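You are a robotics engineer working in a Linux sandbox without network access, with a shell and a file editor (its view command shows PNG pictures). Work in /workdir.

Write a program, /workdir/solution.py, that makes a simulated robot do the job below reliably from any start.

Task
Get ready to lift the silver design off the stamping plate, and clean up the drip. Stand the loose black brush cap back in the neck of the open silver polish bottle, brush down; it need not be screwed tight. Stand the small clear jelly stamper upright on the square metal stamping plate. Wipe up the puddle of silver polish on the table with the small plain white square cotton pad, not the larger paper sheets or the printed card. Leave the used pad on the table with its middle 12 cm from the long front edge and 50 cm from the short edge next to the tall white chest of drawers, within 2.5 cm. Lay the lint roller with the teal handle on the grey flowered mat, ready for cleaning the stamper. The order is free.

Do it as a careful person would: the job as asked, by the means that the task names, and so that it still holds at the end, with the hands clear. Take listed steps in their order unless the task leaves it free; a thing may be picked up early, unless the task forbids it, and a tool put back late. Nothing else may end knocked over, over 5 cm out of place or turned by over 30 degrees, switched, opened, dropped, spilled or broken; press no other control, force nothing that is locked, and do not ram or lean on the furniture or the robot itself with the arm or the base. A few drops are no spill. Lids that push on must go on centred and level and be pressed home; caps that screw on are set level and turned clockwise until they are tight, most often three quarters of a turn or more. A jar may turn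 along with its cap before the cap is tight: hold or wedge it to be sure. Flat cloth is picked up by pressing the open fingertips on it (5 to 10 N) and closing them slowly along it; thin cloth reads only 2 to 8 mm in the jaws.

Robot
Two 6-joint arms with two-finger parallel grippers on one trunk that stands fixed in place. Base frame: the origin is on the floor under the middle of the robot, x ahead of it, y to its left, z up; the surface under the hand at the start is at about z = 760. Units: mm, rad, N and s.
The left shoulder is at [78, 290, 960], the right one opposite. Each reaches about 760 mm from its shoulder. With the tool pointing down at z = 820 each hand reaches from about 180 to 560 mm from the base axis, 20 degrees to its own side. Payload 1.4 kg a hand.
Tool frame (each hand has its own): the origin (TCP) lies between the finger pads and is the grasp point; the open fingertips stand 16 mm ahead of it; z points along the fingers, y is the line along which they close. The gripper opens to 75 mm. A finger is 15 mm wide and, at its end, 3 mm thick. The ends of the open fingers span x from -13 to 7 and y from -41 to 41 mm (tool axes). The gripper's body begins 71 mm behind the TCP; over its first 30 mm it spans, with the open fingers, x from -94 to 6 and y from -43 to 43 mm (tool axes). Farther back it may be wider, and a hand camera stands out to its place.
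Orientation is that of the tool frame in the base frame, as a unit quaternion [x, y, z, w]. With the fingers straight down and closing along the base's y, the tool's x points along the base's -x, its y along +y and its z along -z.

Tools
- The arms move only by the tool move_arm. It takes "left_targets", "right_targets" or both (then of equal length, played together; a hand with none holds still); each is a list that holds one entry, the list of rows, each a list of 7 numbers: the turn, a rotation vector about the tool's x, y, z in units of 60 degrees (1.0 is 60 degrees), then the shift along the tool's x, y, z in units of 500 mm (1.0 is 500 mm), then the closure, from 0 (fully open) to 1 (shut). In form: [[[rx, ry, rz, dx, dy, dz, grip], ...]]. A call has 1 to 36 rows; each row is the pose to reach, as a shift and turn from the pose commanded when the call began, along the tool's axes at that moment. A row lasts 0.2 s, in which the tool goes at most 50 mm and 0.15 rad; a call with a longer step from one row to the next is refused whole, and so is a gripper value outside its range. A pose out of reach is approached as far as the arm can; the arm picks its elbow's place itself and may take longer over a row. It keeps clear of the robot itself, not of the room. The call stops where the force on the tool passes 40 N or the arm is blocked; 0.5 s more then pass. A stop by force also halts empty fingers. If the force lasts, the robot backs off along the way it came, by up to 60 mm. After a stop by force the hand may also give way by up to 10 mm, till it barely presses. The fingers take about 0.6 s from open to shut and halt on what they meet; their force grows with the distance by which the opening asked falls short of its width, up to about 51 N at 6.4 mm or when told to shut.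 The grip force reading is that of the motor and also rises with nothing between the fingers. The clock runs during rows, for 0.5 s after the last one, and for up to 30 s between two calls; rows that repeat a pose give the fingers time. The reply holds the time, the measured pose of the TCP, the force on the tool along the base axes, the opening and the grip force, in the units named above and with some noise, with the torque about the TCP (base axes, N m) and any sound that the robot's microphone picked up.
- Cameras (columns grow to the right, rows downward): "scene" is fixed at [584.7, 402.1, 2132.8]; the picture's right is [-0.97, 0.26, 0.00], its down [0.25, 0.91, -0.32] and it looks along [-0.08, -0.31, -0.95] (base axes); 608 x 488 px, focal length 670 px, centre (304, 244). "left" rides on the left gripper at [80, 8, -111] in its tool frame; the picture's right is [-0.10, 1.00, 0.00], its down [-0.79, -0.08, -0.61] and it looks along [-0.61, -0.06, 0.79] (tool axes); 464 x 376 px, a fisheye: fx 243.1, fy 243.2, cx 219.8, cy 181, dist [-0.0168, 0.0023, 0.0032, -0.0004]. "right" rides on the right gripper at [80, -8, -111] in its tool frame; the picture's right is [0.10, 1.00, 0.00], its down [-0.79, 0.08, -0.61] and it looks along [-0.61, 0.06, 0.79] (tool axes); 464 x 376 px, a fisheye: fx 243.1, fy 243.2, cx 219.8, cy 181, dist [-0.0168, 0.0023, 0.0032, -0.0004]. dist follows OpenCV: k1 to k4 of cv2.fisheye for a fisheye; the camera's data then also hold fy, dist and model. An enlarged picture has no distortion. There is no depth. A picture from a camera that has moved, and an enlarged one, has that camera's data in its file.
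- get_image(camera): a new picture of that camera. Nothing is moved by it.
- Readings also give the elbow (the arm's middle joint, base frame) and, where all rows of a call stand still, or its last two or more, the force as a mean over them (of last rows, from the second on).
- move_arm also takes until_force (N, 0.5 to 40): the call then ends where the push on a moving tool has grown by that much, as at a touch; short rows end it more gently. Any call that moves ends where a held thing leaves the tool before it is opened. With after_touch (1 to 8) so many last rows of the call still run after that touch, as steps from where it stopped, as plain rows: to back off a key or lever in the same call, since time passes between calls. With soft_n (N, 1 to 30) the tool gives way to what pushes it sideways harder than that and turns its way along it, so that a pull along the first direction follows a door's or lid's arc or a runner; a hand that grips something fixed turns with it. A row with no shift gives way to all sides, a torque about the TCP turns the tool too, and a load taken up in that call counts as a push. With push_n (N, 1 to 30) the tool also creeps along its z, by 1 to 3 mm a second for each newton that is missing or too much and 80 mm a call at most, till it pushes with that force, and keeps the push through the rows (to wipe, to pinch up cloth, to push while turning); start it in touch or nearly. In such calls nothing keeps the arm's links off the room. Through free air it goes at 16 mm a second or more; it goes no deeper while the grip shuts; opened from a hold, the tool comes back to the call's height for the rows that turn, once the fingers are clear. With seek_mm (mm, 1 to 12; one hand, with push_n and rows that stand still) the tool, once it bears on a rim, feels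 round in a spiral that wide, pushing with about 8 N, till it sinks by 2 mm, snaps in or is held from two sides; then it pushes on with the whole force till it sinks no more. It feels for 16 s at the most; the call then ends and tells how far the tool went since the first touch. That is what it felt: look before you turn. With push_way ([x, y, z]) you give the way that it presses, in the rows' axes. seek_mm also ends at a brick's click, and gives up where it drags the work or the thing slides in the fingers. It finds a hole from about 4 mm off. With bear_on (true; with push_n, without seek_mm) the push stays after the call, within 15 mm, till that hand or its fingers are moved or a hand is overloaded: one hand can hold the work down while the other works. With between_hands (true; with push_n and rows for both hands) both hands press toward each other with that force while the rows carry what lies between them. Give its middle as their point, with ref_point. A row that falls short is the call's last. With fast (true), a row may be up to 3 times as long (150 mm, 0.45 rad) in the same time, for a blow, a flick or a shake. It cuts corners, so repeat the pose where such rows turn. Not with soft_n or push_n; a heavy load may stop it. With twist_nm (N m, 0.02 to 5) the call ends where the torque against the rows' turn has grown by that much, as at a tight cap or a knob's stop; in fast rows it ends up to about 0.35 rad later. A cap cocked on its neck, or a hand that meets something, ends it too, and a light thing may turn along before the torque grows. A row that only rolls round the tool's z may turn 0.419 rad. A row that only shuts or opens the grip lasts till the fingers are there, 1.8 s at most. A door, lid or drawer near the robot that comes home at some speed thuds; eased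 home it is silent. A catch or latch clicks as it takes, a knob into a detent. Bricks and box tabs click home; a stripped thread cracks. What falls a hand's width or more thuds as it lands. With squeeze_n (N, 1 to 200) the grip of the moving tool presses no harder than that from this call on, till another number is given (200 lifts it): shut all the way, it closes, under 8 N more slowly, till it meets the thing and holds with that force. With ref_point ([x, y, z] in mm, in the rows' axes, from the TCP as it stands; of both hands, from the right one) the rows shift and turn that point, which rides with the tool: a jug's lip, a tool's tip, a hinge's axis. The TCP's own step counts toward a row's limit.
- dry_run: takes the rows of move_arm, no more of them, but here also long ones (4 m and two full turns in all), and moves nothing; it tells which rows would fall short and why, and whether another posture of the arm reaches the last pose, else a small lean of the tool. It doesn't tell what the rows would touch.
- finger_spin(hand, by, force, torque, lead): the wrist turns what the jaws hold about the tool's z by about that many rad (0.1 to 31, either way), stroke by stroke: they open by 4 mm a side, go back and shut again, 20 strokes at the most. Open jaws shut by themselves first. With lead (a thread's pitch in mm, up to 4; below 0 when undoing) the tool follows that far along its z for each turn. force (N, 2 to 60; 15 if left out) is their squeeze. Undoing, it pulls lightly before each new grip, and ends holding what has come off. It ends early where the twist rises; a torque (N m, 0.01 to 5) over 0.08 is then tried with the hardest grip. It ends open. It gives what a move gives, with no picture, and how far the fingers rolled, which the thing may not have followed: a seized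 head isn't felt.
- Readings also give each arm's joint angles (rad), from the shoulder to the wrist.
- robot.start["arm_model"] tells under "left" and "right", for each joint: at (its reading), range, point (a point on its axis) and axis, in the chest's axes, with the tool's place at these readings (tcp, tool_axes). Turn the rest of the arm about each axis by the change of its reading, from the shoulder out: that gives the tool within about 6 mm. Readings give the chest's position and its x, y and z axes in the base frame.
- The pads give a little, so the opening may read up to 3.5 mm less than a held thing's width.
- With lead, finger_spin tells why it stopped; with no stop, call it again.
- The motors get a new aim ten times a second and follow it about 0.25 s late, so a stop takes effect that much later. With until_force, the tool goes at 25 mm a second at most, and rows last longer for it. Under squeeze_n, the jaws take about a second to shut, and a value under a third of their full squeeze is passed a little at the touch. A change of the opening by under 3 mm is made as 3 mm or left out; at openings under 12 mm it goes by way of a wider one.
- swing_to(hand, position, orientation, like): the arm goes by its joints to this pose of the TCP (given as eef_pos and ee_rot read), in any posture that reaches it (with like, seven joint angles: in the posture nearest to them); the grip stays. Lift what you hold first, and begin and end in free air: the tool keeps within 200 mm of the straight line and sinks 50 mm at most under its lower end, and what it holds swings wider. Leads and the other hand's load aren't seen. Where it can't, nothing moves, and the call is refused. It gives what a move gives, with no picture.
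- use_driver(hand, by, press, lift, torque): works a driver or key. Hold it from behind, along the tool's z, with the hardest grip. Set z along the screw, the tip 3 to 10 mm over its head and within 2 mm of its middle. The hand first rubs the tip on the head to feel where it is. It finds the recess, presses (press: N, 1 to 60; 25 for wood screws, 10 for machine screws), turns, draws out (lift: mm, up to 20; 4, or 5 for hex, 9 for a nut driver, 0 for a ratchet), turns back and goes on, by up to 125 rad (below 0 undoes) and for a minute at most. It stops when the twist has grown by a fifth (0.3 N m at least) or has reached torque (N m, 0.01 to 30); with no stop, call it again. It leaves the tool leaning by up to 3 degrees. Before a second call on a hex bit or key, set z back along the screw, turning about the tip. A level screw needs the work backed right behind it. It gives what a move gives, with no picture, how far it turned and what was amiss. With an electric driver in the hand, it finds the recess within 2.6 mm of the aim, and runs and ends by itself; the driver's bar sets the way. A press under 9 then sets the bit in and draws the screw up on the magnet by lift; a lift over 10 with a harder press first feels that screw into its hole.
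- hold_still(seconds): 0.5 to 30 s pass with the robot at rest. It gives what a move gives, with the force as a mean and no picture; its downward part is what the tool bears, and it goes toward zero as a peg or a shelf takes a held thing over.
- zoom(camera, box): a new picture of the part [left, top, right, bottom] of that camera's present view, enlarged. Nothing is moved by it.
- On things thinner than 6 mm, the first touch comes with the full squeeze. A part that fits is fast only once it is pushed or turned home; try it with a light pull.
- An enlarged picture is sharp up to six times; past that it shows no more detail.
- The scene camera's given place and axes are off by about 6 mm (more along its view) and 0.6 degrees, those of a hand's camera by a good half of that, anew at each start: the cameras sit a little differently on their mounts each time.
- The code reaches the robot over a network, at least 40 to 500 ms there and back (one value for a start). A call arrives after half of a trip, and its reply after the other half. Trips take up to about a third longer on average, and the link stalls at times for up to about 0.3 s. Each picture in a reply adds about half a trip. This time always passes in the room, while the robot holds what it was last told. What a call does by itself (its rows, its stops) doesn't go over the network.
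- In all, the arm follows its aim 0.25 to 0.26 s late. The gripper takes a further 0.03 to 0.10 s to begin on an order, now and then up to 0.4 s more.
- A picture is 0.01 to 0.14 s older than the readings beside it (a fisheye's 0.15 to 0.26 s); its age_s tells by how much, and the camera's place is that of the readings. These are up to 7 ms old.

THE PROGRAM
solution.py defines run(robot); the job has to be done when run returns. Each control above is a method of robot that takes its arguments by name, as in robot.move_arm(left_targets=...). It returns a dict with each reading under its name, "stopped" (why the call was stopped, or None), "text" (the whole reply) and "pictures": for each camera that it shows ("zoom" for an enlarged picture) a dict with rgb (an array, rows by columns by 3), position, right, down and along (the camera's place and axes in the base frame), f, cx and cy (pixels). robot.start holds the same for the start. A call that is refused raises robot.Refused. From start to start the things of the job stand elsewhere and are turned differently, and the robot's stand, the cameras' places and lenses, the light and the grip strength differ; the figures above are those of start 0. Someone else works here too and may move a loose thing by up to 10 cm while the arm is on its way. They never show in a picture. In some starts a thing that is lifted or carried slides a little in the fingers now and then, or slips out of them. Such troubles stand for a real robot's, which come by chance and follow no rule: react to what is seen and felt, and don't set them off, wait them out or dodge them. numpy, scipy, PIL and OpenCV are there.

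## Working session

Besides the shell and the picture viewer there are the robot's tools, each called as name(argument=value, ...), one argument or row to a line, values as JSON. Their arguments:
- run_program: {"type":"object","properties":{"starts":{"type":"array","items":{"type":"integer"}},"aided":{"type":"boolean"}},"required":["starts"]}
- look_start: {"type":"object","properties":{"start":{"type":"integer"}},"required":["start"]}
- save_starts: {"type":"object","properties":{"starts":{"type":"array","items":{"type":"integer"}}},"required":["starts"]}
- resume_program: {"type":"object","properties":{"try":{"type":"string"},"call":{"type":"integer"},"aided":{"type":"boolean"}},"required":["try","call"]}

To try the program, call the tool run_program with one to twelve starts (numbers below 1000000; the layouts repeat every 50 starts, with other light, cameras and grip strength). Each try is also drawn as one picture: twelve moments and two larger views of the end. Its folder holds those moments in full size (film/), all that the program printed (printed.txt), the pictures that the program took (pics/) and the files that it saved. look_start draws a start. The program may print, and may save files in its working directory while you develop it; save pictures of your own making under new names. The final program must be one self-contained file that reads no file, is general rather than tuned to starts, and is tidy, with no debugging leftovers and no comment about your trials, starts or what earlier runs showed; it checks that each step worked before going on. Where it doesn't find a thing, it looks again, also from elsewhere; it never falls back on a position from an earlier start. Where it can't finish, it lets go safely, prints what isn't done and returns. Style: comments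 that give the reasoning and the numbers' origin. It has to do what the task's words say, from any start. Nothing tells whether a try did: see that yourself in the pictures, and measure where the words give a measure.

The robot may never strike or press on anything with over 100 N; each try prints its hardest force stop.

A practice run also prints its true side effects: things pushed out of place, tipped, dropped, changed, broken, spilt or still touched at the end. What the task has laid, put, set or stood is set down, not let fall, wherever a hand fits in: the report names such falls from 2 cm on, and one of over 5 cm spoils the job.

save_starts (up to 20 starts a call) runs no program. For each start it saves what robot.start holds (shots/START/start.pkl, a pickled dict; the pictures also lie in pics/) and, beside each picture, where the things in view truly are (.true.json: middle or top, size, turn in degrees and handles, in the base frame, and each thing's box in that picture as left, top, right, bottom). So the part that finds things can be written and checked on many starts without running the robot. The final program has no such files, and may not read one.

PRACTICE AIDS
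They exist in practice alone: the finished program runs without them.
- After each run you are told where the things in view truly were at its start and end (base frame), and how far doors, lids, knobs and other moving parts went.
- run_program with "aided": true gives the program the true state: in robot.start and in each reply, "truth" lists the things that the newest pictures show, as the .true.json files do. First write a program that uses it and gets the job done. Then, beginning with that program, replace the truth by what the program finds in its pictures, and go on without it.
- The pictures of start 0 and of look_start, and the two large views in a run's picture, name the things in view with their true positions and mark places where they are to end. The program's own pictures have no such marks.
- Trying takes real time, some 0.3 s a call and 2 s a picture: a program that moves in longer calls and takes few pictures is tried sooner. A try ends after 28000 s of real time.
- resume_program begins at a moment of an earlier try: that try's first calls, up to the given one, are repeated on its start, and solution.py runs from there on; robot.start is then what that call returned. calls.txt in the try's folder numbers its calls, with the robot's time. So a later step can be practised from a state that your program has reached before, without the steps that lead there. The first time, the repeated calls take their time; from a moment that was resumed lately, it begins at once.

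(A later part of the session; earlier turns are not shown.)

```bash
cd /workdir && cmp solution.py solution_080.py && diff -r src src_080 && grep -n "least" src/*.py | cut -c1-150
for s in 081_start518 081_start521 083_start540; do python - $s <<'E'
import sys,glob,os
num=lambda f:int(os.path.basename(f).split('_')[0])
fs=sorted(glob.glob(f'runs/{sys.argv[1]}/pics/*.json'),key=num)
sc=[num(f) for f in fs if 'scene' in f]
print(sys.argv[1],[(n,sum(1 for f in fs if n<num(f)<=n+10 and 'zoom' in f)) for n in sc][:9], open(f'runs/{sys.argv[1]}/printed.txt').read()[:200])
E
done; sed -n '/^class Shape/,/^class Glass/p' src/e_things.py | head -75
```

```text
src/a_core.py:16:from scipy.optimize import least_squares
src/a_core.py:269:            fit = least_squares(errors, v, args=(edges,), loss="cauchy", f_scale=reach / 10,
src/a_core.py:323:                fit = least_squares(errors, v, args=found, loss="cauchy", f_scale=scale,
src/c_arm.py:186:        self.errors = least_squares(misses, self.errors, x_scale=self.PRIOR, loss="soft_l1", f_scale=2).x
src/d_plan.py:43:    """For each pose, the least gap between balls that ride with it and the obstacles."""
src/d_plan.py:44:    def least(k):
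src/d_plan.py:54:    return in_parts(least, np.arange(len(p)), 1000)
src/d_plan.py:82:    """The least of cost + further(indices) and its index; further is slow, and never below 0."""
src/e_things.py:12:    The least scores lie between those of the real thing and of the best look-alike on this table.
src/e_things.py:17:    def __init__(self, name, least, least_close):
src/e_things.py:18:        self.name, self.least, self.least_close = name, least, least_close
src/e_things.py:47:            cue += self.least / 2 * (plan.map(lambda p: np.linalg.norm(p[..., :2] - expected[:2], axis=-1)) < 15)
src/e_things.py:71:    def __init__(self, name, least, least_close, rings, tiers):
src/e_things.py:72:        super().__init__(name, least, least_close)
src/e_things.py:105:    def __init__(self, least_close, arcs):
src/e_things.py:106:        super().__init__("the open bottle", None, least_close)
src/e_things.py:128:    def __init__(self, name, least, least_close, side, z):
src/e_things.py:129:        super().__init__(name, least, least_close)
src/f_survey.py:41:            if score > shape.least:
src/f_survey.py:60:        for x in [x for x, score in NAIL_STAND.find(self.near) if score > NAIL_STAND.least] + hidden:
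src/f_survey.py:140:def table_edge(view, start, out, half, least):
src/f_survey.py:156:    if 2 * good.sum() < least:
src/g_errand.py:23:    if score < shape.least_close * (1 if reach > 3 else 0.75):  # a narrow search has fewer look-alikes
src/g_errand.py:150:        if quality > 0.8 * self.SHAPE.least_close:  # the fingers hide a part
src/g_errand.py:379:        if score > shape.least_close:
src/g_errand.py:381:        return score > shape.least_close
src/h_job.py:295:            if score > STAMPER.least / 2 and all(np.linalg.norm(x - other) > 15 for other in self.guesses):
081_start518 [(0, 2), (6, 6), (10, 6), (53, 9), (255, 10), (324, 10), (383, 10), (396, 0), (467, 10)] All steps are done.

081_start521 [(0, 2), (6, 6), (10, 9), (57, 9), (207, 10), (277, 10), (344, 10), (360, 0), (426, 10)] All steps are done.

083_start540 [(0, 2), (6, 6), (10, 9), (57, 9), (188, 10), (235, 10), (298, 10), (370, 10), (386, 0)] All steps are done.

class Shape:
    """A kind of thing, known by its outline. Its place is x, y and, unless it is round, a heading.

    The least scores lie between those of the real thing and of the best look-alike on this table.
    """

    headings = ()

    def __init__(self, name, least, least_close):
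        self.name, self.least, self.least_close = name, least, least_close

    def blocks(self, x):
        return []

    def fit(self, view, x, reach, edges=None):
        """The place within reach mm of x that fits a view best, and its score."""
        size = np.linalg.norm(lifted(x, MAT_Z) - view.C) / view.f[0]  # mm a pixel
        scale = np.array([1, 1, 1 / self.radius])[:len(x)]
        coarse = max(0.8, reach / 8)
        for blur, step, halvings in ((max(coarse / size, 1.2), coarse, 0), (1.3, coarse / 2, 2)):
            seen = edges or Edges(view, blur)
            x, score = search(lambda x: seen.score(self.lines(x, view.C)), x,
                              np.minimum(reach, [99, 99, 6 * step][:len(x)]) * scale, step * scale, halvings)
            reach = 2 * step
        return x, score

    def find(self, plan, count=8, expected=None):
        """The likeliest places in a plan, with their scores, the best first.

        Where a hand has just left the thing, a fainter outline will do: the soaked pad is as dull
        as the table, and the plate's pattern shines through the stamper.
        """
        best, which = np.full_like(plan.relief, -9), np.zeros(plan.relief.shape, np.uint8)
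        for index, scan in enumerate(self.scans(plan)):
            which[scan > best] = index
            best = np.maximum(best, scan)
        cue = self.cue(plan)
        if expected is not None:
            cue += self.least / 2 * (plan.map(lambda p: np.linalg.norm(p[..., :2] - expected[:2], axis=-1)) < 15)
        scores, found = best + cue, []
        for _ in range(count):
            row, column = k = np.unravel_index(scores.argmax(), scores.shape)
            cv2.circle(scores, (int(column), int(row)), int(6 / plan.step), -9.0, -1)
            start = np.append(plan.points[k][:2], self.headings[which[k]:][:1])
            x, score = self.fit(plan.view, start, 0.8, plan)
            found.append((x, self.judge(plan, x, score + cue[k])))
        return sorted(found, key=lambda f: -f[1])

    def scans(self, plan):
        return (plan.scan(self.lines(np.array([0, 0, angle]), 1e4 * UP)) for angle in self.headings)

    def cue(self, plan):
        """A map of what speaks against a place apart from its outline; 0 where nothing does."""
        return np.zeros_like(plan.relief)

    def judge(self, plan, x, score):
        return score


class Upright(Shape):
    """A round thing that stands; its rings are (radius, z)."""

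    def __init__(self, name, least, least_close, rings, tiers):
        super().__init__(name, least, least_close)
        self.rings, self.tiers = rings, tiers
        self.radius = max(radius for radius, _ in rings)

    def blocks(self, x):
        return [block(x, radius, top) for radius, top in self.tiers]

    def lines(self, x, eye):
        return [arc(lifted(x, z), UP, radius, eye) for radius, z in self.rings]

    def scans(self, plan):
        return [np.mean([plan.scan([ring]) for ring in self.lines(np.zeros(2), np.array([1.0, 0, 1e4]))], 0)]
```

```bash
cd /workdir && python - <<'E'
p='src/f_survey.py';s=open(p).read()
old=s[s.index('        """The places in a plan at which a thing may be, with their scores, the best first."""'):s.index('        return [(x, score) for x, score in found if self._credible(shape, x)]')]
new='''        """The places in a plan at which a thing may be, with their scores, the best first.

        The rings of stands and bottles are like the stamper's, and the capped bottle has the open
        one's body; but such a look-alike fits its own shape better, by two fifths or more.
        """
        found = shape.find(plan, 16, self.left.get(shape))
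        rivals = {STAMPER: (NAIL_STAND, BOTTLE, CAPPED), BOTTLE: (CAPPED,) if CAPPED in self.left else ()}
        rings = [ring for rival in rivals.get(shape, ()) for ring in rival.find(plan, 16)]
        found = [(x, score) for x, score in found
                 if all(np.linalg.norm(x - place) > 26 or rival < max(0.45, 1.3 * score) for place, rival in rings)]
'''
s=s.replace(old,new).replace("fits its own shape better, by two fifths or more.","fits its own shape far better.")
open(p,'w').write(s)
E
diff src_080/f_survey.py src/f_survey.py
cat > t142.py <<'E'
import sys
from t125 import *
M.Survey._stands=lambda *a:[];M.Survey._clutter=lambda *a:[]
seek=M.Survey.seek
M.Survey.seek=lambda *a:None
for run,which in (('083_start534',-1),('083_start532',-1),('083_start536',0),('083_start544',0)):
    S=last_survey(run,which)
    S.left={M.CAPPED:(M.CAPPED if which else M.BOTTLE).find(S.near,16)[0][0]}
    for sh in (M.BOTTLE,M.CAPPED,M.PLATE,M.CAP,M.STAMPER): seek(S,sh,S.near)
    for sh in (M.ROLLER,M.PAD): seek(S,sh,S.wide)
    print(run,which,{k.name[4:]:v[:2].round().tolist() for k,v in S.places.items()})
E
python t142.py; python -c "import dev;open('solution.py','w').write(dev.source())"; diff solution_080.py solution.py | wc -l; python -m pyflakes solution.py 2>&1 | head -3; awk 'length>120' solution.py | wc -l; cp -r src src_084; cp solution.py solution_084.py
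```

```text
30c30,34
<         """The places in a plan at which a thing may be, with their scores, the best first."""
---
>         """The places in a plan at which a thing may be, with their scores, the best first.
> 
>         The rings of stands and bottles are like the stamper's, and the capped bottle has the open
>         one's body; but such a look-alike fits its own shape far better.
>         """
32,35c36,39
<         if shape is STAMPER:  # the rings of stands and bottles are like its own, but far clearer
<             rings = [ring for rival in (NAIL_STAND, BOTTLE, CAPPED) for ring in rival.find(plan, 16)]
<             found = [(x, score) for x, score in found
<                      if all(np.linalg.norm(x - place) > 26 or rival < max(0.45, 1.3 * score) for place, rival in rings)]
---
>         rivals = {STAMPER: (NAIL_STAND, BOTTLE, CAPPED), BOTTLE: (CAPPED,) if CAPPED in self.left else ()}
>         rings = [ring for rival in rivals.get(shape, ()) for ring in rival.find(plan, 16)]
>         found = [(x, score) for x, score in found
>                  if all(np.linalg.norm(x - place) > 26 or rival < max(0.45, 1.3 * score) for place, rival in rings)]
083_start534 -1 {'capped bottle': [545.0, -40.0], 'plate': [640.0, 39.0], 'stamper': [640.0, 41.0], 'lint roller': [616.0, 112.0], 'cotton pad': [349.0, -217.0]}
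083_start532 -1 {'capped bottle': [434.0, -6.0], 'plate': [541.0, 97.0], 'stamper': [539.0, 100.0], 'lint roller': [542.0, 196.0]}
083_start536 0 {'open bottle': [531.0, -55.0], 'plate': [586.0, 61.0], 'brush cap': [575.0, 29.0], 'stamper': [695.0, 139.0], 'lint roller': [382.0, 291.0], 'cotton pad': [347.0, -102.0]}
083_start544 0 {'open bottle': [515.0, -9.0], 'plate': [586.0, 15.0], 'brush cap': [574.0, -17.0], 'stamper': [633.0, 92.0], 'lint roller': [296.0, 289.0], 'cotton pad': [345.0, -145.0]}
18
python3.13: No module named pyflakes
0
```

run_program(
  starts=[546,547,548,549,550,551,552,553,554,555,556,584],
)

```text
start 546: the program ran to its end; ended at 662 s after 429 calls; force stops 0; side effects: none; picture: runs/084_start546/film.png
truly, at the start (base frame, mm): polish brush cap middle [541.0, 36.0, 770.0], turned 32.0 degrees; silver stamping polish middle [448.0, 45.0, 785.0], turned 73.0 degrees; jelly stamper middle [595.0, 162.0, 784.0], turned 112.0 degrees; penguin stamping plate middle [539.0, 62.0, 762.0], turned 127.0 degrees; cotton pad middle [300.0, -100.0, 761.0], its own corners [[269.0, -77.0, 761.0], [277.0, -131.0, 761.0], [331.0, -123.0, 761.0], [323.0, -69.0, 761.0]], 100% lying open; table front strip top [255.0, 50.0, 760.0], turned -90.0 degrees; lint roller middle [298.0, 400.0, 783.0], turned 34.0 degrees; flowered work mat middle [548.0, 50.0, 761.0], turned -90.0 degrees; polish brush cap middle [455.0, -205.0, 798.0], turned -115.0 degrees; practice nail on the grey stand middle [433.0, 165.0, 778.0], turned -78.0 degrees; practice nail on the white stand middle [440.0, 220.0, 778.0], turned -95.0 degrees; blue stamping polish middle [455.0, -205.0, 783.0], turned -115.0 degrees; polish brush cap middle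 [465.0, -265.0, 798.0], turned -101.0 degrees; polish brush cap middle [525.0, -210.0, 798.0], turned -87.0 degrees; white stamping polish middle [465.0, -265.0, 783.0], turned -101.0 degrees; practice nail on the black stand middle [500.0, 225.0, 778.0], turned -104.0 degrees
truly, at the end (base frame, mm): polish brush cap middle [445.0, 48.0, 804.0], turned 118.0 degrees; silver stamping polish middle [445.0, 48.0, 785.0], turned 74.0 degrees; jelly stamper middle [538.0, 62.0, 785.0], turned 118.0 degrees; penguin stamping plate middle [538.0, 63.0, 762.0], turned 126.0 degrees; cotton pad middle [250.0, -204.0, 761.0], its own corners [[218.0, -182.0, 761.0], [227.0, -235.0, 761.0], [281.0, -227.0, 761.0], [272.0, -173.0, 761.0]], 100% lying open; table front strip top [255.0, 50.0, 760.0], turned -90.0 degrees; lint roller middle [537.0, 154.0, 784.0], turned 32.0 degrees; flowered work mat middle [547.0, 52.0, 761.0], turned -90.0 degrees; practice nail on the yellow stand middle [455.0, 365.0, 777.0], turned -68.0 degrees; clean-up brush middle [464.0, 473.0, 764.0], turned 3.0 degrees; polish brush cap middle [470.0, -330.0, 798.0], turned -59.0 degrees; dotting tool middle [462.0, 431.0, 764.0], turned -4.0 degrees; practice nail on the pink stand middle [450.0, 305.0, 777.0], turned -86.0 degrees; gel polish bottle middle [470.0, -330.0, 783.0], turned -59.0 degrees; polish brush cap middle [465.0, -265.0, 798.0], turned -101.0 degrees
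truly, parts that move: sticky roll turns from 0 (shut) to 360 (open) degrees: -0 at the start, -0 to 2.1 on the way, 1.4 at the end; jelly stamper head slides from 0 (shut) to 4 (open) mm: -0 at the start, -0 to -0 on the way, -0 at the end; dryer fan turns from 0 (shut) to 360 (open) degrees: 0 at the start, 0 to 0 on the way, 0 at the end
Could not stand the stamper on the plate this time: the stamper is not where it was
All steps are done.

start 547: the program ran to its end; ended at 587 s after 443 calls; force stops 0; side effects: none; picture: runs/084_start547/film.png
truly, at the start (base frame, mm): polish brush cap middle [541.0, 35.0, 770.0], turned 32.0 degrees; silver stamping polish middle [437.0, -82.0, 785.0], turned -158.0 degrees; jelly stamper middle [673.0, 181.0, 784.0], turned 1.0 degrees; penguin stamping plate middle [539.0, 62.0, 762.0], turned 126.0 degrees; cotton pad middle [300.0, -100.0, 761.0], its own corners [[269.0, -77.0, 761.0], [277.0, -131.0, 761.0], [331.0, -123.0, 761.0], [323.0, -69.0, 761.0]], 100% lying open; table front strip top [255.0, 50.0, 760.0], turned -90.0 degrees; lint roller middle [367.0, 406.0, 783.0], turned -84.0 degrees; flowered work mat middle [548.0, 50.0, 761.0], turned -90.0 degrees; polish brush cap middle [455.0, -205.0, 798.0], turned -115.0 degrees; practice nail on the grey stand middle [433.0, 165.0, 778.0], turned -78.0 degrees; practice nail on the white stand middle [440.0, 220.0, 778.0], turned -95.0 degrees; blue stamping polish middle [455.0, -205.0, 783.0], turned -115.0 degrees; polish brush cap middle [465.0, -265.0, 798.0], turned -101.0 degrees; sticky roll middle [372.0, 355.0, 783.0], turned to -0.0 degrees (shut 0.0, open 360.0); polish brush cap middle [525.0, -210.0, 798.0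], turned -87.0 degrees; practice nail on the pink stand middle [450.0, 305.0, 777.0], turned -86.0 degrees
truly, at the end (base frame, mm): polish brush cap middle [437.0, -82.0, 804.0], turned -112.0 degrees; silver stamping polish middle [437.0, -82.0, 785.0], turned -158.0 degrees; jelly stamper middle [540.0, 62.0, 785.0], turned -9.0 degrees; penguin stamping plate middle [539.0, 62.0, 762.0], turned 126.0 degrees; cotton pad middle [247.0, -206.0, 761.0], its own corners [[217.0, -182.0, 761.0], [222.0, -236.0, 761.0], [277.0, -231.0, 761.0], [271.0, -176.0, 761.0]], 100% lying open; table front strip top [255.0, 50.0, 760.0], turned -90.0 degrees; lint roller middle [530.0, 151.0, 784.0], turned -142.0 degrees; flowered work mat middle [548.0, 50.0, 761.0], turned -90.0 degrees; practice nail on the yellow stand middle [455.0, 365.0, 777.0], turned -68.0 degrees; clean-up brush middle [465.0, 473.0, 764.0], turned 3.0 degrees; dotting tool middle [462.0, 431.0, 764.0], turned -4.0 degrees; polish brush cap middle [470.0, -330.0, 798.0], turned -59.0 degrees; practice nail on the pink stand middle [450.0, 305.0, 777.0], turned -86.0 degrees
truly, parts that move: sticky roll turns from 0 (shut) to 360 (open) degrees: -0 at the start, -0 to 6.8 on the way, 0.5 at the end; jelly stamper head slides from 0 (shut) to 4 (open) mm: -0 at the start, -0 to -0 on the way, -0 at the end; dryer fan turns from 0 (shut) to 360 (open) degrees: 0 at the start, 0 to 0 on the way, 0 at the end; dryer power key slides from 0 (shut) to 2 (open) mm: -0 at the start, -0 to -0 on the way, -0 at the end
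Could not stand the stamper on the plate this time: the stamper is not where it was
All steps are done.

start 548: the program ran to its end; ended at 603 s after 428 calls; force stops 0; side effects: none; picture: runs/084_start548/film.png
truly, at the start (base frame, mm): polish brush cap middle [591.0, 35.0, 770.0], turned 32.0 degrees; silver stamping polish middle [513.0, -80.0, 785.0], turned 0.0 degrees; jelly stamper middle [692.0, 242.0, 784.0], turned -166.0 degrees; penguin stamping plate middle [589.0, 62.0, 762.0], turned 126.0 degrees; cotton pad middle [350.0, -100.0, 761.0], its own corners [[319.0, -77.0, 761.0], [327.0, -131.0, 761.0], [381.0, -123.0, 761.0], [373.0, -69.0, 761.0]], 100% lying open; table front strip top [305.0, 50.0, 760.0], turned -90.0 degrees; lint roller middle [283.0, 231.0, 783.0], turned 169.0 degrees; flowered work mat middle [598.0, 50.0, 761.0], turned -90.0 degrees; sticky roll middle [232.0, 241.0, 783.0], turned to -0.0 degrees (shut 0.0, open 360.0); practice nail on the grey stand middle [483.0, 165.0, 778.0], turned -78.0 degrees; practice nail on the white stand middle [490.0, 220.0, 778.0], turned -95.0 degrees; polish brush cap middle [505.0, -205.0, 798.0], turned -115.0 degrees; practice nail on the pink stand middle [500.0, 305.0, 777.0], turned -86.0 degrees; blue stamping polish middle [505.0, -205.0, 783.0], turned -115.0 degrees; practice nail on the black stand middle [550.0, 225.0, 778.0], turned -104.0 degrees; polish brush cap middle [515.0, -265.0, 798.0], turned -101.0 degrees
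truly, at the end (base frame, mm): polish brush cap middle [516.0, -83.0, 804.0], turned -46.0 degrees; silver stamping polish middle [516.0, -83.0, 785.0], turned 0.0 degrees; jelly stamper middle [591.0, 61.0, 785.0], turned 179.0 degrees; penguin stamping plate middle [593.0, 59.0, 762.0], turned 126.0 degrees; cotton pad middle [303.0, -202.0, 761.0], its own corners [[271.0, -181.0, 761.0], [282.0, -234.0, 761.0], [335.0, -224.0, 761.0], [325.0, -170.0, 761.0]], 100% lying open; table front strip top [305.0, 50.0, 760.0], turned -90.0 degrees; lint roller middle [566.0, 143.0, 784.0], turned 45.0 degrees; flowered work mat middle [602.0, 47.0, 761.0], turned -90.0 degrees
truly, parts that move: sticky roll turns from 0 (shut) to 360 (open) degrees: -0 at the start, -0.2 to 40.6 on the way, 40.6 at the end; jelly stamper head slides from 0 (shut) to 4 (open) mm: -0 at the start, -0 to -0 on the way, -0 at the end; dryer fan turns from 0 (shut) to 360 (open) degrees: 0 at the start, 0 to 0 on the way, 0 at the end; dryer power key slides from 0 (shut) to 2 (open) mm: -0 at the start, -0 to -0 on the way, -0 at the end
Could not lay the lint roller on the mat this time: the left arm was stopped: stopped in row 12 (left hand): the held thing left the tool; the commanded pose is now the measured one
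All steps are done.

start 549: the program ran to its end; ended at 603 s after 381 calls; force stops 0; side effects: none; picture: runs/084_start549/film.png
truly, at the start (base frame, mm): polish brush cap middle [591.0, 86.0, 770.0], turned 32.0 degrees; silver stamping polish middle [520.0, 116.0, 785.0], turned 53.0 degrees; jelly stamper middle [719.0, 210.0, 784.0], turned -82.0 degrees; penguin stamping plate middle [589.0, 112.0, 762.0], turned 127.0 degrees; cotton pad middle [350.0, -50.0, 761.0], its own corners [[319.0, -27.0, 761.0], [327.0, -81.0, 761.0], [381.0, -73.0, 761.0], [373.0, -19.0, 761.0]], 100% lying open; table front strip top [305.0, 100.0, 760.0], turned -90.0 degrees; lint roller middle [275.0, 304.0, 783.0], turned 33.0 degrees; flowered work mat middle [598.0, 100.0, 761.0], turned -90.0 degrees; sticky roll middle [318.0, 332.0, 783.0], turned to -0.0 degrees (shut 0.0, open 360.0); practice nail on the grey stand middle [483.0, 215.0, 778.0], turned -78.0 degrees; practice nail on the white stand middle [490.0, 270.0, 778.0], turned -95.0 degrees; polish brush cap middle [505.0, -155.0, 798.0], turned -115.0 degrees; practice nail on the pink stand middle [500.0, 355.0, 777.0], turned -86.0 degrees; practice nail on the black stand middle [550.0, 275.0, 778.0], turned -104.0 degrees; blue stamping polish middle [505.0, -155.0, 783.0], turned -115.0 degrees; polish brush cap middle [515.0, -215.0, 798.0], turned -101.0 degrees
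truly, at the end (base frame, mm): polish brush cap middle [519.0, 120.0, 804.0], turned 48.0 degrees; silver stamping polish middle [519.0, 120.0, 785.0], turned 53.0 degrees; jelly stamper middle [586.0, 113.0, 785.0], turned -90.0 degrees; penguin stamping plate middle [589.0, 114.0, 762.0], turned 127.0 degrees; cotton pad middle [306.0, -147.0, 761.0], its own corners [[275.0, -124.0, 761.0], [284.0, -177.0, 761.0], [337.0, -169.0, 761.0], [328.0, -115.0, 761.0]], 100% lying open; table front strip top [305.0, 100.0, 760.0], turned -90.0 degrees; lint roller middle [592.0, 222.0, 784.0], turned 31.0 degrees; flowered work mat middle [597.0, 102.0, 761.0], turned -90.0 degrees
truly, parts that move: sticky roll turns from 0 (shut) to 360 (open) degrees: -0 at the start, -0.1 to 0.2 on the way, 0.2 at the end; jelly stamper head slides from 0 (shut) to 4 (open) mm: -0 at the start, -0 to -0 on the way, -0 at the end; dryer fan turns from 0 (shut) to 360 (open) degrees: 0 at the start, 0 to 0 on the way, 0 at the end; dryer power key slides from 0 (shut) to 2 (open) mm: -0 at the start, -0 to -0 on the way, -0 at the end
All steps are done.

start 550: the program ran to its end; ended at 609 s after 428 calls; force stops 0; side effects: none; picture: runs/084_start550/film.png
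truly, at the start (base frame, mm): polish brush cap middle [641.0, 35.0, 770.0], turned 32.0 degrees; silver stamping polish middle [564.0, 45.0, 785.0], turned -66.0 degrees; jelly stamper middle [654.0, 183.0, 784.0], turned -109.0 degrees; penguin stamping plate middle [639.0, 62.0, 762.0], turned 126.0 degrees; cotton pad middle [400.0, -100.0, 761.0], its own corners [[369.0, -77.0, 761.0], [377.0, -131.0, 761.0], [431.0, -123.0, 761.0], [423.0, -69.0, 761.0]], 100% lying open; table front strip top [355.0, 50.0, 760.0], turned -90.0 degrees; lint roller middle [380.0, 295.0, 783.0], turned -150.0 degrees; flowered work mat middle [648.0, 50.0, 761.0], turned -90.0 degrees; sticky roll middle [336.0, 270.0, 783.0], turned to -0.0 degrees (shut 0.0, open 360.0); practice nail on the grey stand middle [533.0, 165.0, 778.0], turned -78.0 degrees; practice nail on the white stand middle [540.0, 220.0, 778.0], turned -95.0 degrees; polish brush cap middle [570.0, -330.0, 798.0], turned -59.0 degrees; practice nail on the pink stand middle [550.0, 305.0, 777.0], turned -86.0 degrees; practice nail on the black stand middle [600.0, 225.0, 778.0], turned -104.0 degrees; gel polish bottle middle [570.0, -330.0, 783.0], turned -59.0 degrees; polish brush cap middle [565.0, -265.0, 798.0], turned -101.0 degrees
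truly, at the end (base frame, mm): polish brush cap middle [563.0, 46.0, 804.0], turned 24.0 degrees; silver stamping polish middle [563.0, 46.0, 785.0], turned -66.0 degrees; jelly stamper middle [639.0, 62.0, 785.0], turned -89.0 degrees; penguin stamping plate middle [640.0, 62.0, 762.0], turned 127.0 degrees; cotton pad middle [353.0, -206.0, 761.0], its own corners [[325.0, -181.0, 761.0], [328.0, -235.0, 761.0], [383.0, -232.0, 761.0], [379.0, -177.0, 761.0]], 100% lying open; table front strip top [355.0, 50.0, 760.0], turned -90.0 degrees; lint roller middle [612.0, 152.0, 784.0], turned 45.0 degrees; flowered work mat middle [647.0, 51.0, 761.0], turned -90.0 degrees
truly, parts that move: sticky roll turns from 0 (shut) to 360 (open) degrees: -0 at the start, -4.6 to -0 on the way, -1.9 at the end; jelly stamper head slides from 0 (shut) to 4 (open) mm: -0 at the start, -0 to -0 on the way, -0 at the end
Could not stand the stamper on the plate this time: the stamper is not where it was
All steps are done.

start 551: the program ran to its end; ended at 857 s after 551 calls; force stops 0; side effects: none; picture: runs/084_start551/film.png
truly, at the start (base frame, mm): polish brush cap middle [591.0, 35.0, 770.0], turned 32.0 degrees; silver stamping polish middle [506.0, 38.0, 785.0], turned 76.0 degrees; jelly stamper middle [612.0, 233.0, 784.0], turned 47.0 degrees; penguin stamping plate middle [589.0, 62.0, 762.0], turned 126.0 degrees; cotton pad middle [350.0, -100.0, 761.0], its own corners [[319.0, -77.0, 761.0], [327.0, -131.0, 761.0], [381.0, -123.0, 761.0], [373.0, -69.0, 761.0]], 100% lying open; table front strip top [305.0, 50.0, 760.0], turned -90.0 degrees; lint roller middle [381.0, 378.0, 783.0], turned -129.0 degrees; flowered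 work mat middle [598.0, 50.0, 761.0], turned -90.0 degrees; sticky roll middle [349.0, 338.0, 783.0], turned to -0.0 degrees (shut 0.0, open 360.0); practice nail on the grey stand middle [483.0, 165.0, 778.0], turned -78.0 degrees; practice nail on the white stand middle [490.0, 220.0, 778.0], turned -95.0 degrees; polish brush cap middle [505.0, -205.0, 798.0], turned -115.0 degrees; blue stamping polish middle [505.0, -205.0, 783.0], turned -115.0 degrees; practice nail on the pink stand middle [500.0, 305.0, 777.0], turned -86.0 degrees; practice nail on the black stand middle [550.0, 225.0, 778.0], turned -104.0 degrees; polish brush cap middle [515.0, -265.0, 798.0], turned -101.0 degrees
truly, at the end (base frame, mm): polish brush cap middle [504.0, 40.0, 804.0], turned -15.0 degrees; silver stamping polish middle [504.0, 40.0, 785.0], turned 79.0 degrees; jelly stamper middle [591.0, 61.0, 785.0], turned 10.0 degrees; penguin stamping plate middle [589.0, 61.0, 762.0], turned 126.0 degrees; cotton pad middle [303.0, -204.0, 761.0], its own corners [[269.0, -187.0, 761.0], [284.0, -238.0, 761.0], [336.0, -222.0, 761.0], [321.0, -171.0, 761.0]], 100% lying open; table front strip top [305.0, 50.0, 760.0], turned -90.0 degrees; lint roller middle [585.0, 151.0, 784.0], turned -148.0 degrees; flowered work mat middle [598.0, 50.0, 761.0], turned -90.0 degrees
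truly, parts that move: sticky roll turns from 0 (shut) to 360 (open) degrees: -0 at the start, -0 to 3.7 on the way, 2.4 at the end; jelly stamper head slides from 0 (shut) to 4 (open) mm: -0 at the start, -0 to -0 on the way, -0 at the end
All steps are done.

start 552: the program ran to its end; ended at 958 s after 632 calls; force stops 0; side effects: none; picture: runs/084_start552/film.png
truly, at the start (base frame, mm): polish brush cap middle [641.0, -15.0, 770.0], turned 32.0 degrees; silver stamping polish middle [572.0, -12.0, 785.0], turned 156.0 degrees; jelly stamper middle [662.0, 178.0, 784.0], turned -6.0 degrees; penguin stamping plate middle [639.0, 12.0, 762.0], turned 126.0 degrees; cotton pad middle [400.0, -150.0, 761.0], its own corners [[369.0, -127.0, 761.0], [377.0, -181.0, 761.0], [431.0, -173.0, 761.0], [423.0, -119.0, 761.0]], 100% lying open; table front strip top [355.0, 0.0, 760.0], turned -90.0 degrees; lint roller middle [353.0, 170.0, 783.0], turned -140.0 degrees; flowered work mat middle [648.0, 0.0, 761.0], turned -90.0 degrees; sticky roll middle [314.0, 137.0, 783.0], turned to -0.0 degrees (shut 0.0, open 360.0); practice nail on the grey stand middle [533.0, 115.0, 778.0], turned -78.0 degrees; polish brush cap middle [555.0, -255.0, 798.0], turned -115.0 degrees; practice nail on the white stand middle [540.0, 170.0, 778.0], turned -95.0 degrees; blue stamping polish middle [555.0, -255.0, 783.0], turned -115.0 degrees; practice nail on the pink stand middle [550.0, 255.0, 777.0], turned -86.0 degrees; polish brush cap middle [565.0, -315.0, 798.0], turned -101.0 degrees; practice nail on the black stand middle [600.0, 175.0, 778.0], turned -104.0 degrees
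truly, at the end (base frame, mm): polish brush cap middle [569.0, -14.0, 804.0], turned -52.0 degrees; silver stamping polish middle [569.0, -14.0, 785.0], turned 140.0 degrees; jelly stamper middle [641.0, 12.0, 785.0], turned -36.0 degrees; penguin stamping plate middle [639.0, 12.0, 762.0], turned 126.0 degrees; cotton pad middle [350.0, -252.0, 761.0], its own corners [[332.0, -218.0, 761.0], [317.0, -271.0, 761.0], [369.0, -285.0, 761.0], [383.0, -232.0, 761.0]], 100% lying open; table front strip top [355.0, 0.0, 760.0], turned -90.0 degrees; lint roller middle [614.0, 95.0, 784.0], turned 38.0 degrees; flowered work mat middle [648.0, 0.0, 761.0], turned -90.0 degrees
truly, parts that move: sticky roll turns from 0 (shut) to 360 (open) degrees: -0 at the start, -4.9 to -0 on the way, -4.9 at the end; jelly stamper head slides from 0 (shut) to 4 (open) mm: -0 at the start, -0 to -0 on the way, -0 at the end
All steps are done.

start 553: the program ran to its end; ended at 902 s after 569 calls; force stops 0; side effects: none; picture: runs/084_start553/film.png
truly, at the start (base frame, mm): polish brush cap middle [641.0, 86.0, 770.0], turned 32.0 degrees; silver stamping polish middle [569.0, 130.0, 785.0], turned 146.0 degrees; jelly stamper middle [620.0, 202.0, 784.0], turned 95.0 degrees; penguin stamping plate middle [639.0, 112.0, 762.0], turned 127.0 degrees; cotton pad middle [400.0, -50.0, 761.0], its own corners [[369.0, -27.0, 761.0], [377.0, -81.0, 761.0], [431.0, -73.0, 761.0], [423.0, -19.0, 761.0]], 100% lying open; table front strip top [355.0, 100.0, 760.0], turned -90.0 degrees; lint roller middle [293.0, 361.0, 783.0], turned -61.0 degrees; flowered work mat middle [648.0, 100.0, 761.0], turned -90.0 degrees; sticky roll middle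 [317.0, 316.0, 783.0], turned to -0.0 degrees (shut 0.0, open 360.0); practice nail on the grey stand middle [533.0, 215.0, 778.0], turned -78.0 degrees; practice nail on the white stand middle [540.0, 270.0, 778.0], turned -95.0 degrees; polish brush cap middle [555.0, -155.0, 798.0], turned -115.0 degrees; blue stamping polish middle [555.0, -155.0, 783.0], turned -115.0 degrees; polish brush cap middle [565.0, -215.0, 798.0], turned -101.0 degrees; practice nail on the pink stand middle [550.0, 355.0, 777.0], turned -86.0 degrees; practice nail on the black stand middle [600.0, 275.0, 778.0], turned -104.0 degrees
truly, at the end (base frame, mm): polish brush cap middle [572.0, 130.0, 804.0], turned 56.0 degrees; jelly stamper middle [641.0, 110.0, 785.0], turned 102.0 degrees; penguin stamping plate middle [639.0, 112.0, 762.0], turned 126.0 degrees; cotton pad middle [353.0, -152.0, 761.0], its own corners [[319.0, -133.0, 761.0], [334.0, -186.0, 761.0], [387.0, -170.0, 761.0], [371.0, -118.0, 761.0]], 100% lying open; table front strip top [355.0, 100.0, 760.0], turned -90.0 degrees; lint roller middle [549.0, 23.0, 784.0], turned -82.0 degrees; flowered work mat middle [648.0, 100.0, 761.0], turned -90.0 degrees
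truly, parts that move: sticky roll turns from 0 (shut) to 360 (open) degrees: -0 at the start, -0 to 3.9 on the way, 3.6 at the end; jelly stamper head slides from 0 (shut) to 4 (open) mm: -0 at the start, -0 to -0 on the way, -0 at the end
All steps are done.

start 554: the program ran to its end; ended at 585 s after 390 calls; force stops 0; side effects: none; picture: runs/084_start554/film.png
truly, at the start (base frame, mm): polish brush cap middle [591.0, -14.0, 770.0], turned 32.0 degrees; silver stamping polish middle [530.0, -147.0, 785.0], turned -17.0 degrees; jelly stamper middle [720.0, 177.0, 784.0], turned 75.0 degrees; penguin stamping plate middle [589.0, 12.0, 762.0], turned 127.0 degrees; cotton pad middle [350.0, -150.0, 761.0], its own corners [[319.0, -127.0, 761.0], [327.0, -181.0, 761.0], [381.0, -173.0, 761.0], [373.0, -119.0, 761.0]], 100% lying open; table front strip top [305.0, 0.0, 760.0], turned -90.0 degrees; lint roller middle [358.0, 187.0, 783.0], turned 73.0 degrees; flowered work mat middle [598.0, 0.0, 761.0], turned -90.0 degrees; sticky roll middle [373.0, 236.0, 783.0], turned to -0.0 degrees (shut 0.0, open 360.0); polish brush cap middle [505.0, -255.0, 798.0], turned -115.0 degrees; practice nail on the grey stand middle [483.0, 115.0, 778.0], turned -78.0 degrees; blue stamping polish middle [505.0, -255.0, 783.0], turned -115.0 degrees; polish brush cap middle [515.0, -315.0, 798.0], turned -101.0 degrees; practice nail on the white stand middle [490.0, 170.0, 778.0], turned -95.0 degrees; white stamping polish middle [515.0, -315.0, 783.0], turned -101.0 degrees; polish brush cap middle [575.0, -260.0, 798.0], turned -87.0 degrees
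truly, at the end (base frame, mm): polish brush cap middle [534.0, -151.0, 804.0], turned -38.0 degrees; silver stamping polish middle [534.0, -151.0, 785.0], turned -18.0 degrees; jelly stamper middle [590.0, 5.0, 785.0], turned 65.0 degrees; penguin stamping plate middle [594.0, 8.0, 762.0], turned 126.0 degrees; cotton pad middle [297.0, -252.0, 761.0], its own corners [[267.0, -228.0, 761.0], [273.0, -282.0, 761.0], [328.0, -276.0, 761.0], [321.0, -222.0, 761.0]], 100% lying open; table front strip top [305.0, 0.0, 760.0], turned -90.0 degrees; lint roller middle [579.0, 104.0, 784.0], turned 37.0 degrees; flowered work mat middle [603.0, -4.0, 761.0], turned -90.0 degrees
truly, parts that move: sticky roll turns from 0 (shut) to 360 (open) degrees: -0 at the start, -3.7 to 0.3 on the way, -3.7 at the end; jelly stamper head slides from 0 (shut) to 4 (open) mm: -0 at the start, -0 to -0 on the way, -0 at the end; dispenser lid turns from 0 (shut) to 125 (open) degrees: 0 at the start, 0 to 0 on the way, 0 at the end; dryer fan turns from 0 (shut) to 360 (open) degrees: 0 at the start, 0 to 0 on the way, 0 at the end; dryer power key slides from 0 (shut) to 2 (open) mm: -0 at the start, -0 to -0 on the way, -0 at the end
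All steps are done.

start 555: the program ran to its end; ended at 628 s after 407 calls; force stops 0; side effects: none; picture: runs/084_start555/film.png
truly, at the start (base frame, mm): polish brush cap middle [591.0, 85.0, 770.0], turned 32.0 degrees; silver stamping polish middle [540.0, 19.0, 785.0], turned 115.0 degrees; jelly stamper middle [675.0, 239.0, 784.0], turned -40.0 degrees; penguin stamping plate middle [589.0, 112.0, 762.0], turned 126.0 degrees; cotton pad middle [350.0, -50.0, 761.0], its own corners [[319.0, -27.0, 761.0], [327.0, -81.0, 761.0], [381.0, -73.0, 761.0], [373.0, -19.0, 761.0]], 100% lying open; table front strip top [305.0, 100.0, 760.0], turned -90.0 degrees; lint roller middle [316.0, 223.0, 783.0], turned -168.0 degrees; flowered work mat middle [598.0, 100.0, 761.0], turned -90.0 degrees; sticky roll middle [265.0, 212.0, 783.0], turned to -0.0 degrees (shut 0.0, open 360.0); practice nail on the grey stand middle [483.0, 215.0, 778.0], turned -78.0 degrees; polish brush cap middle [505.0, -155.0, 798.0], turned -115.0 degrees; practice nail on the white stand middle [490.0, 270.0, 778.0], turned -95.0 degrees; blue stamping polish middle [505.0, -155.0, 783.0], turned -115.0 degrees; polish brush cap middle [515.0, -215.0, 798.0], turned -101.0 degrees; practice nail on the black stand middle [550.0, 275.0, 778.0], turned -104.0 degrees; practice nail on the pink stand middle [500.0, 355.0, 777.0], turned -86.0 degrees
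truly, at the end (base frame, mm): polish brush cap middle [540.0, 16.0, 804.0], turned -115.0 degrees; silver stamping polish middle [540.0, 16.0, 785.0], turned 114.0 degrees; jelly stamper middle [590.0, 111.0, 785.0], turned -54.0 degrees; penguin stamping plate middle [590.0, 112.0, 762.0], turned 126.0 degrees; cotton pad middle [309.0, -150.0, 761.0], its own corners [[277.0, -127.0, 761.0], [286.0, -181.0, 761.0], [340.0, -173.0, 761.0], [331.0, -119.0, 761.0]], 100% lying open; table front strip top [305.0, 100.0, 760.0], turned -90.0 degrees; lint roller middle [562.0, 188.0, 784.0], turned 45.0 degrees; flowered work mat middle [598.0, 100.0, 761.0], turned -90.0 degrees; practice nail on the yellow stand middle [505.0, 415.0, 777.0], turned -68.0 degrees
truly, parts that move: sticky roll turns from 0 (shut) to 360 (open) degrees: -0 at the start, -1.8 to 1.5 on the way, -0.1 at the end; jelly stamper head slides from 0 (shut) to 4 (open) mm: -0 at the start, -0 to -0 on the way, -0 at the end; dispenser lid turns from 0 (shut) to 125 (open) degrees: 0 at the start, 0 to 0 on the way, 0 at the end
Could not stand the stamper on the plate this time: the stamper is not where it was
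All steps are done.

start 556: the program ran to its end; ended at 801 s after 493 calls; force stops 0; side effects: none; picture: runs/084_start556/film.png
truly, at the start (base frame, mm): polish brush cap middle [591.0, 35.0, 770.0], turned 32.0 degrees; silver stamping polish middle [516.0, 60.0, 785.0], turned 91.0 degrees; jelly stamper middle [595.0, 154.0, 784.0], turned -146.0 degrees; penguin stamping plate middle [589.0, 62.0, 762.0], turned 126.0 degrees; cotton pad middle [350.0, -100.0, 761.0], its own corners [[319.0, -77.0, 761.0], [327.0, -131.0, 761.0], [381.0, -123.0, 761.0], [373.0, -69.0, 761.0]], 100% lying open; table front strip top [305.0, 50.0, 760.0], turned -90.0 degrees; lint roller middle [353.0, 393.0, 783.0], turned -154.0 degrees; flowered work mat middle [598.0, 50.0, 761.0], turned -90.0 degrees; sticky roll middle [306.0, 370.0, 783.0], turned to -0.0 degrees (shut 0.0, open 360.0); practice nail on the white stand middle [490.0, 220.0, 778.0], turned -95.0 degrees; practice nail on the grey stand middle [483.0, 165.0, 778.0], turned -78.0 degrees; practice nail on the pink stand middle [500.0, 305.0, 777.0], turned -86.0 degrees; practice nail on the black stand middle [550.0, 225.0, 778.0], turned -104.0 degrees; practice nail on the yellow stand middle [505.0, 365.0, 777.0], turned -68.0 degrees; polish brush cap middle [505.0, -205.0, 798.0], turned -115.0 degrees; jelly stamper head middle [595.0, 154.0, 813.0], slid to -0.0 (shut 0.0, open 4.0)
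truly, at the end (base frame, mm): polish brush cap middle [517.0, 61.0, 804.0], turned 100.0 degrees; silver stamping polish middle [517.0, 61.0, 785.0], turned 90.0 degrees; jelly stamper middle [592.0, 62.0, 785.0], turned -153.0 degrees; penguin stamping plate middle [589.0, 63.0, 762.0], turned 127.0 degrees; cotton pad middle [302.0, -202.0, 761.0], its own corners [[273.0, -177.0, 761.0], [278.0, -232.0, 761.0], [332.0, -227.0, 761.0], [327.0, -172.0, 761.0]], 100% lying open; table front strip top [305.0, 50.0, 760.0], turned -90.0 degrees; lint roller middle [587.0, 144.0, 784.0], turned -158.0 degrees; flowered work mat middle [598.0, 51.0, 761.0], turned -90.0 degrees
truly, parts that move: sticky roll turns from 0 (shut) to 360 (open) degrees: -0 at the start, -0.1 to 1.2 on the way, 0.6 at the end; jelly stamper head slides from 0 (shut) to 4 (open) mm: -0 at the start, -0 to -0 on the way, -0 at the end
All steps are done.

start 584: the program ran to its end; ended at 651 s after 495 calls; force stops 0; side effects: none; picture: runs/084_start584/film.png
truly, at the start (base frame, mm): polish brush cap middle [641.0, 35.0, 770.0], turned 32.0 degrees; silver stamping polish middle [545.0, -19.0, 785.0], turned 30.0 degrees; jelly stamper middle [710.0, 77.0, 784.0], turned 159.0 degrees; penguin stamping plate middle [639.0, 62.0, 762.0], turned 126.0 degrees; cotton pad middle [400.0, -100.0, 761.0], its own corners [[369.0, -77.0, 761.0], [377.0, -131.0, 761.0], [431.0, -123.0, 761.0], [423.0, -69.0, 761.0]], 100% lying open; table front strip top [355.0, 50.0, 760.0], turned -90.0 degrees; lint roller middle [392.0, 375.0, 783.0], turned 133.0 degrees; flowered work mat middle [648.0, 50.0, 761.0], turned -90.0 degrees; polish brush cap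 middle [555.0, -205.0, 798.0], turned -115.0 degrees; practice nail on the grey stand middle [533.0, 165.0, 778.0], turned -78.0 degrees; practice nail on the white stand middle [540.0, 220.0, 778.0], turned -95.0 degrees; blue stamping polish middle [555.0, -205.0, 783.0], turned -115.0 degrees; polish brush cap middle [565.0, -265.0, 798.0], turned -101.0 degrees; sticky roll middle [358.0, 412.0, 783.0], turned to -0.0 degrees (shut 0.0, open 360.0); white stamping polish middle [565.0, -265.0, 783.0], turned -101.0 degrees; polish brush cap middle [570.0, -330.0, 798.0], turned -59.0 degrees
truly, at the end (base frame, mm): polish brush cap middle [545.0, -21.0, 804.0], turned -88.0 degrees; jelly stamper middle [638.0, 62.0, 785.0], turned 166.0 degrees; penguin stamping plate middle [639.0, 62.0, 762.0], turned 126.0 degrees; cotton pad middle [353.0, -205.0, 761.0], its own corners [[322.0, -183.0, 761.0], [331.0, -237.0, 761.0], [385.0, -227.0, 761.0], [375.0, -173.0, 761.0]], 100% lying open; table front strip top [355.0, 50.0, 760.0], turned -90.0 degrees; lint roller middle [613.0, 134.0, 784.0], turned 46.0 degrees; flowered work mat middle [648.0, 50.0, 761.0], turned -90.0 degrees
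truly, parts that move: sticky roll turns from 0 (shut) to 360 (open) degrees: -0 at the start, -1.5 to 0.4 on the way, -1.4 at the end; jelly stamper head slides from 0 (shut) to 4 (open) mm: -0 at the start, -0 to -0 on the way, -0 at the end
All steps are done.
```

```bash
cd /workdir && python - <<'E'
s=open('t127.py').read()
s=s.replace("np.zeros(ims[0].shape,np.uint8)","np.zeros((221,481,3),np.uint8)")
open('t127.py','w').write(s)
E
python t127.py $(ls -d runs/084_* | xargs -n1 basename) && cp v/b.png v/b084.png; cmp solution.py solution_084.py && echo same; grep -nE "open\(|pickle|truth|imwrite|\.save\(|^import|^from" solution.py
```

```text
same
9:import contextlib
10:import copy
11:import itertools
13:import cv2
14:import numpy as np
15:from scipy import ndimage
16:from scipy.optimize import least_squares
17:from scipy.spatial.transform import Rotation
483:    The readings differ from the truth mostly by a fixed offset of each joint. These offsets are
```

View /workdir/v/b084.png

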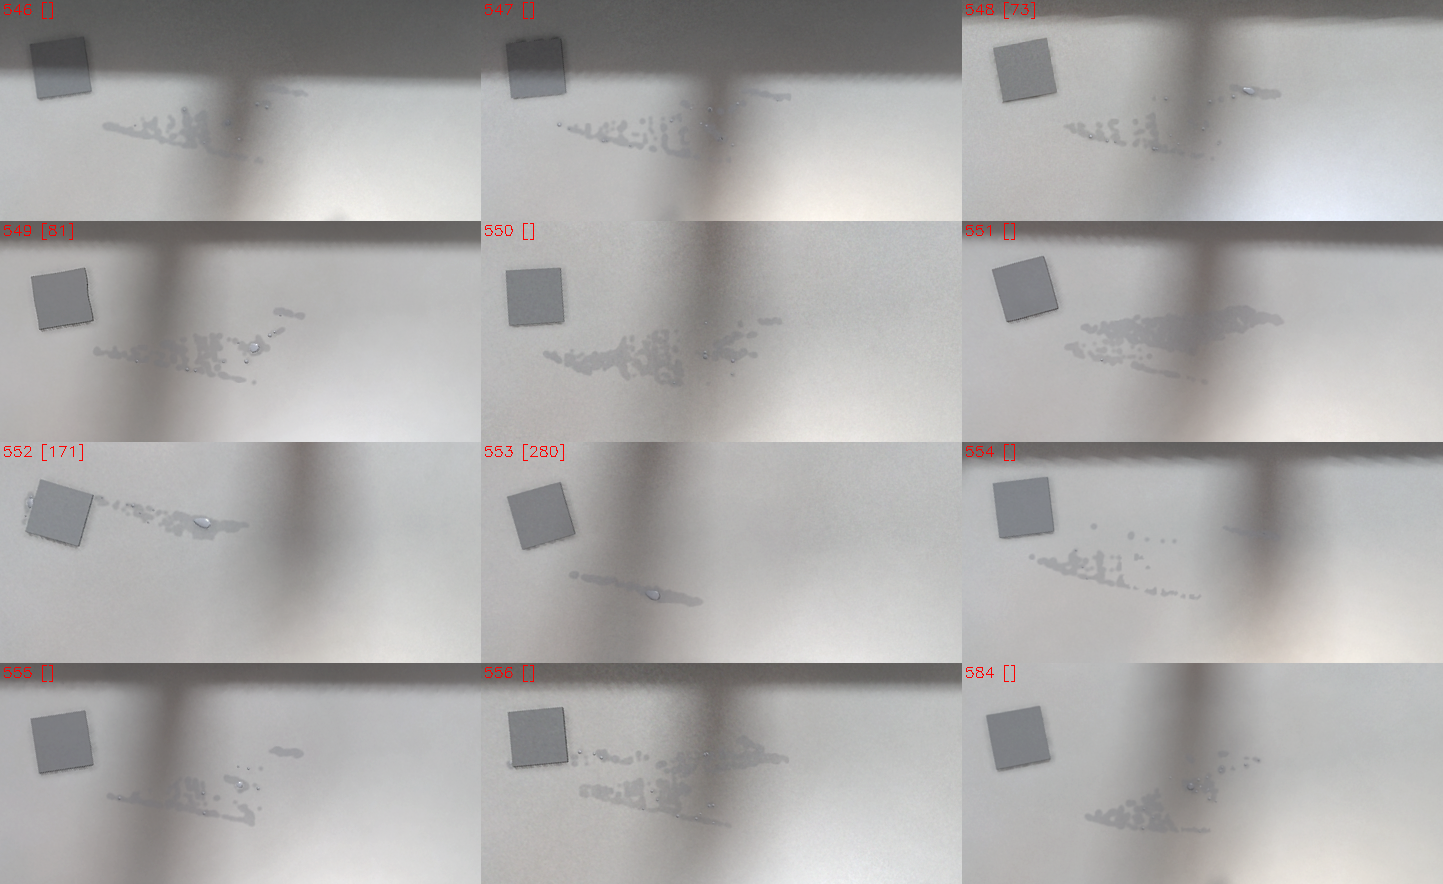

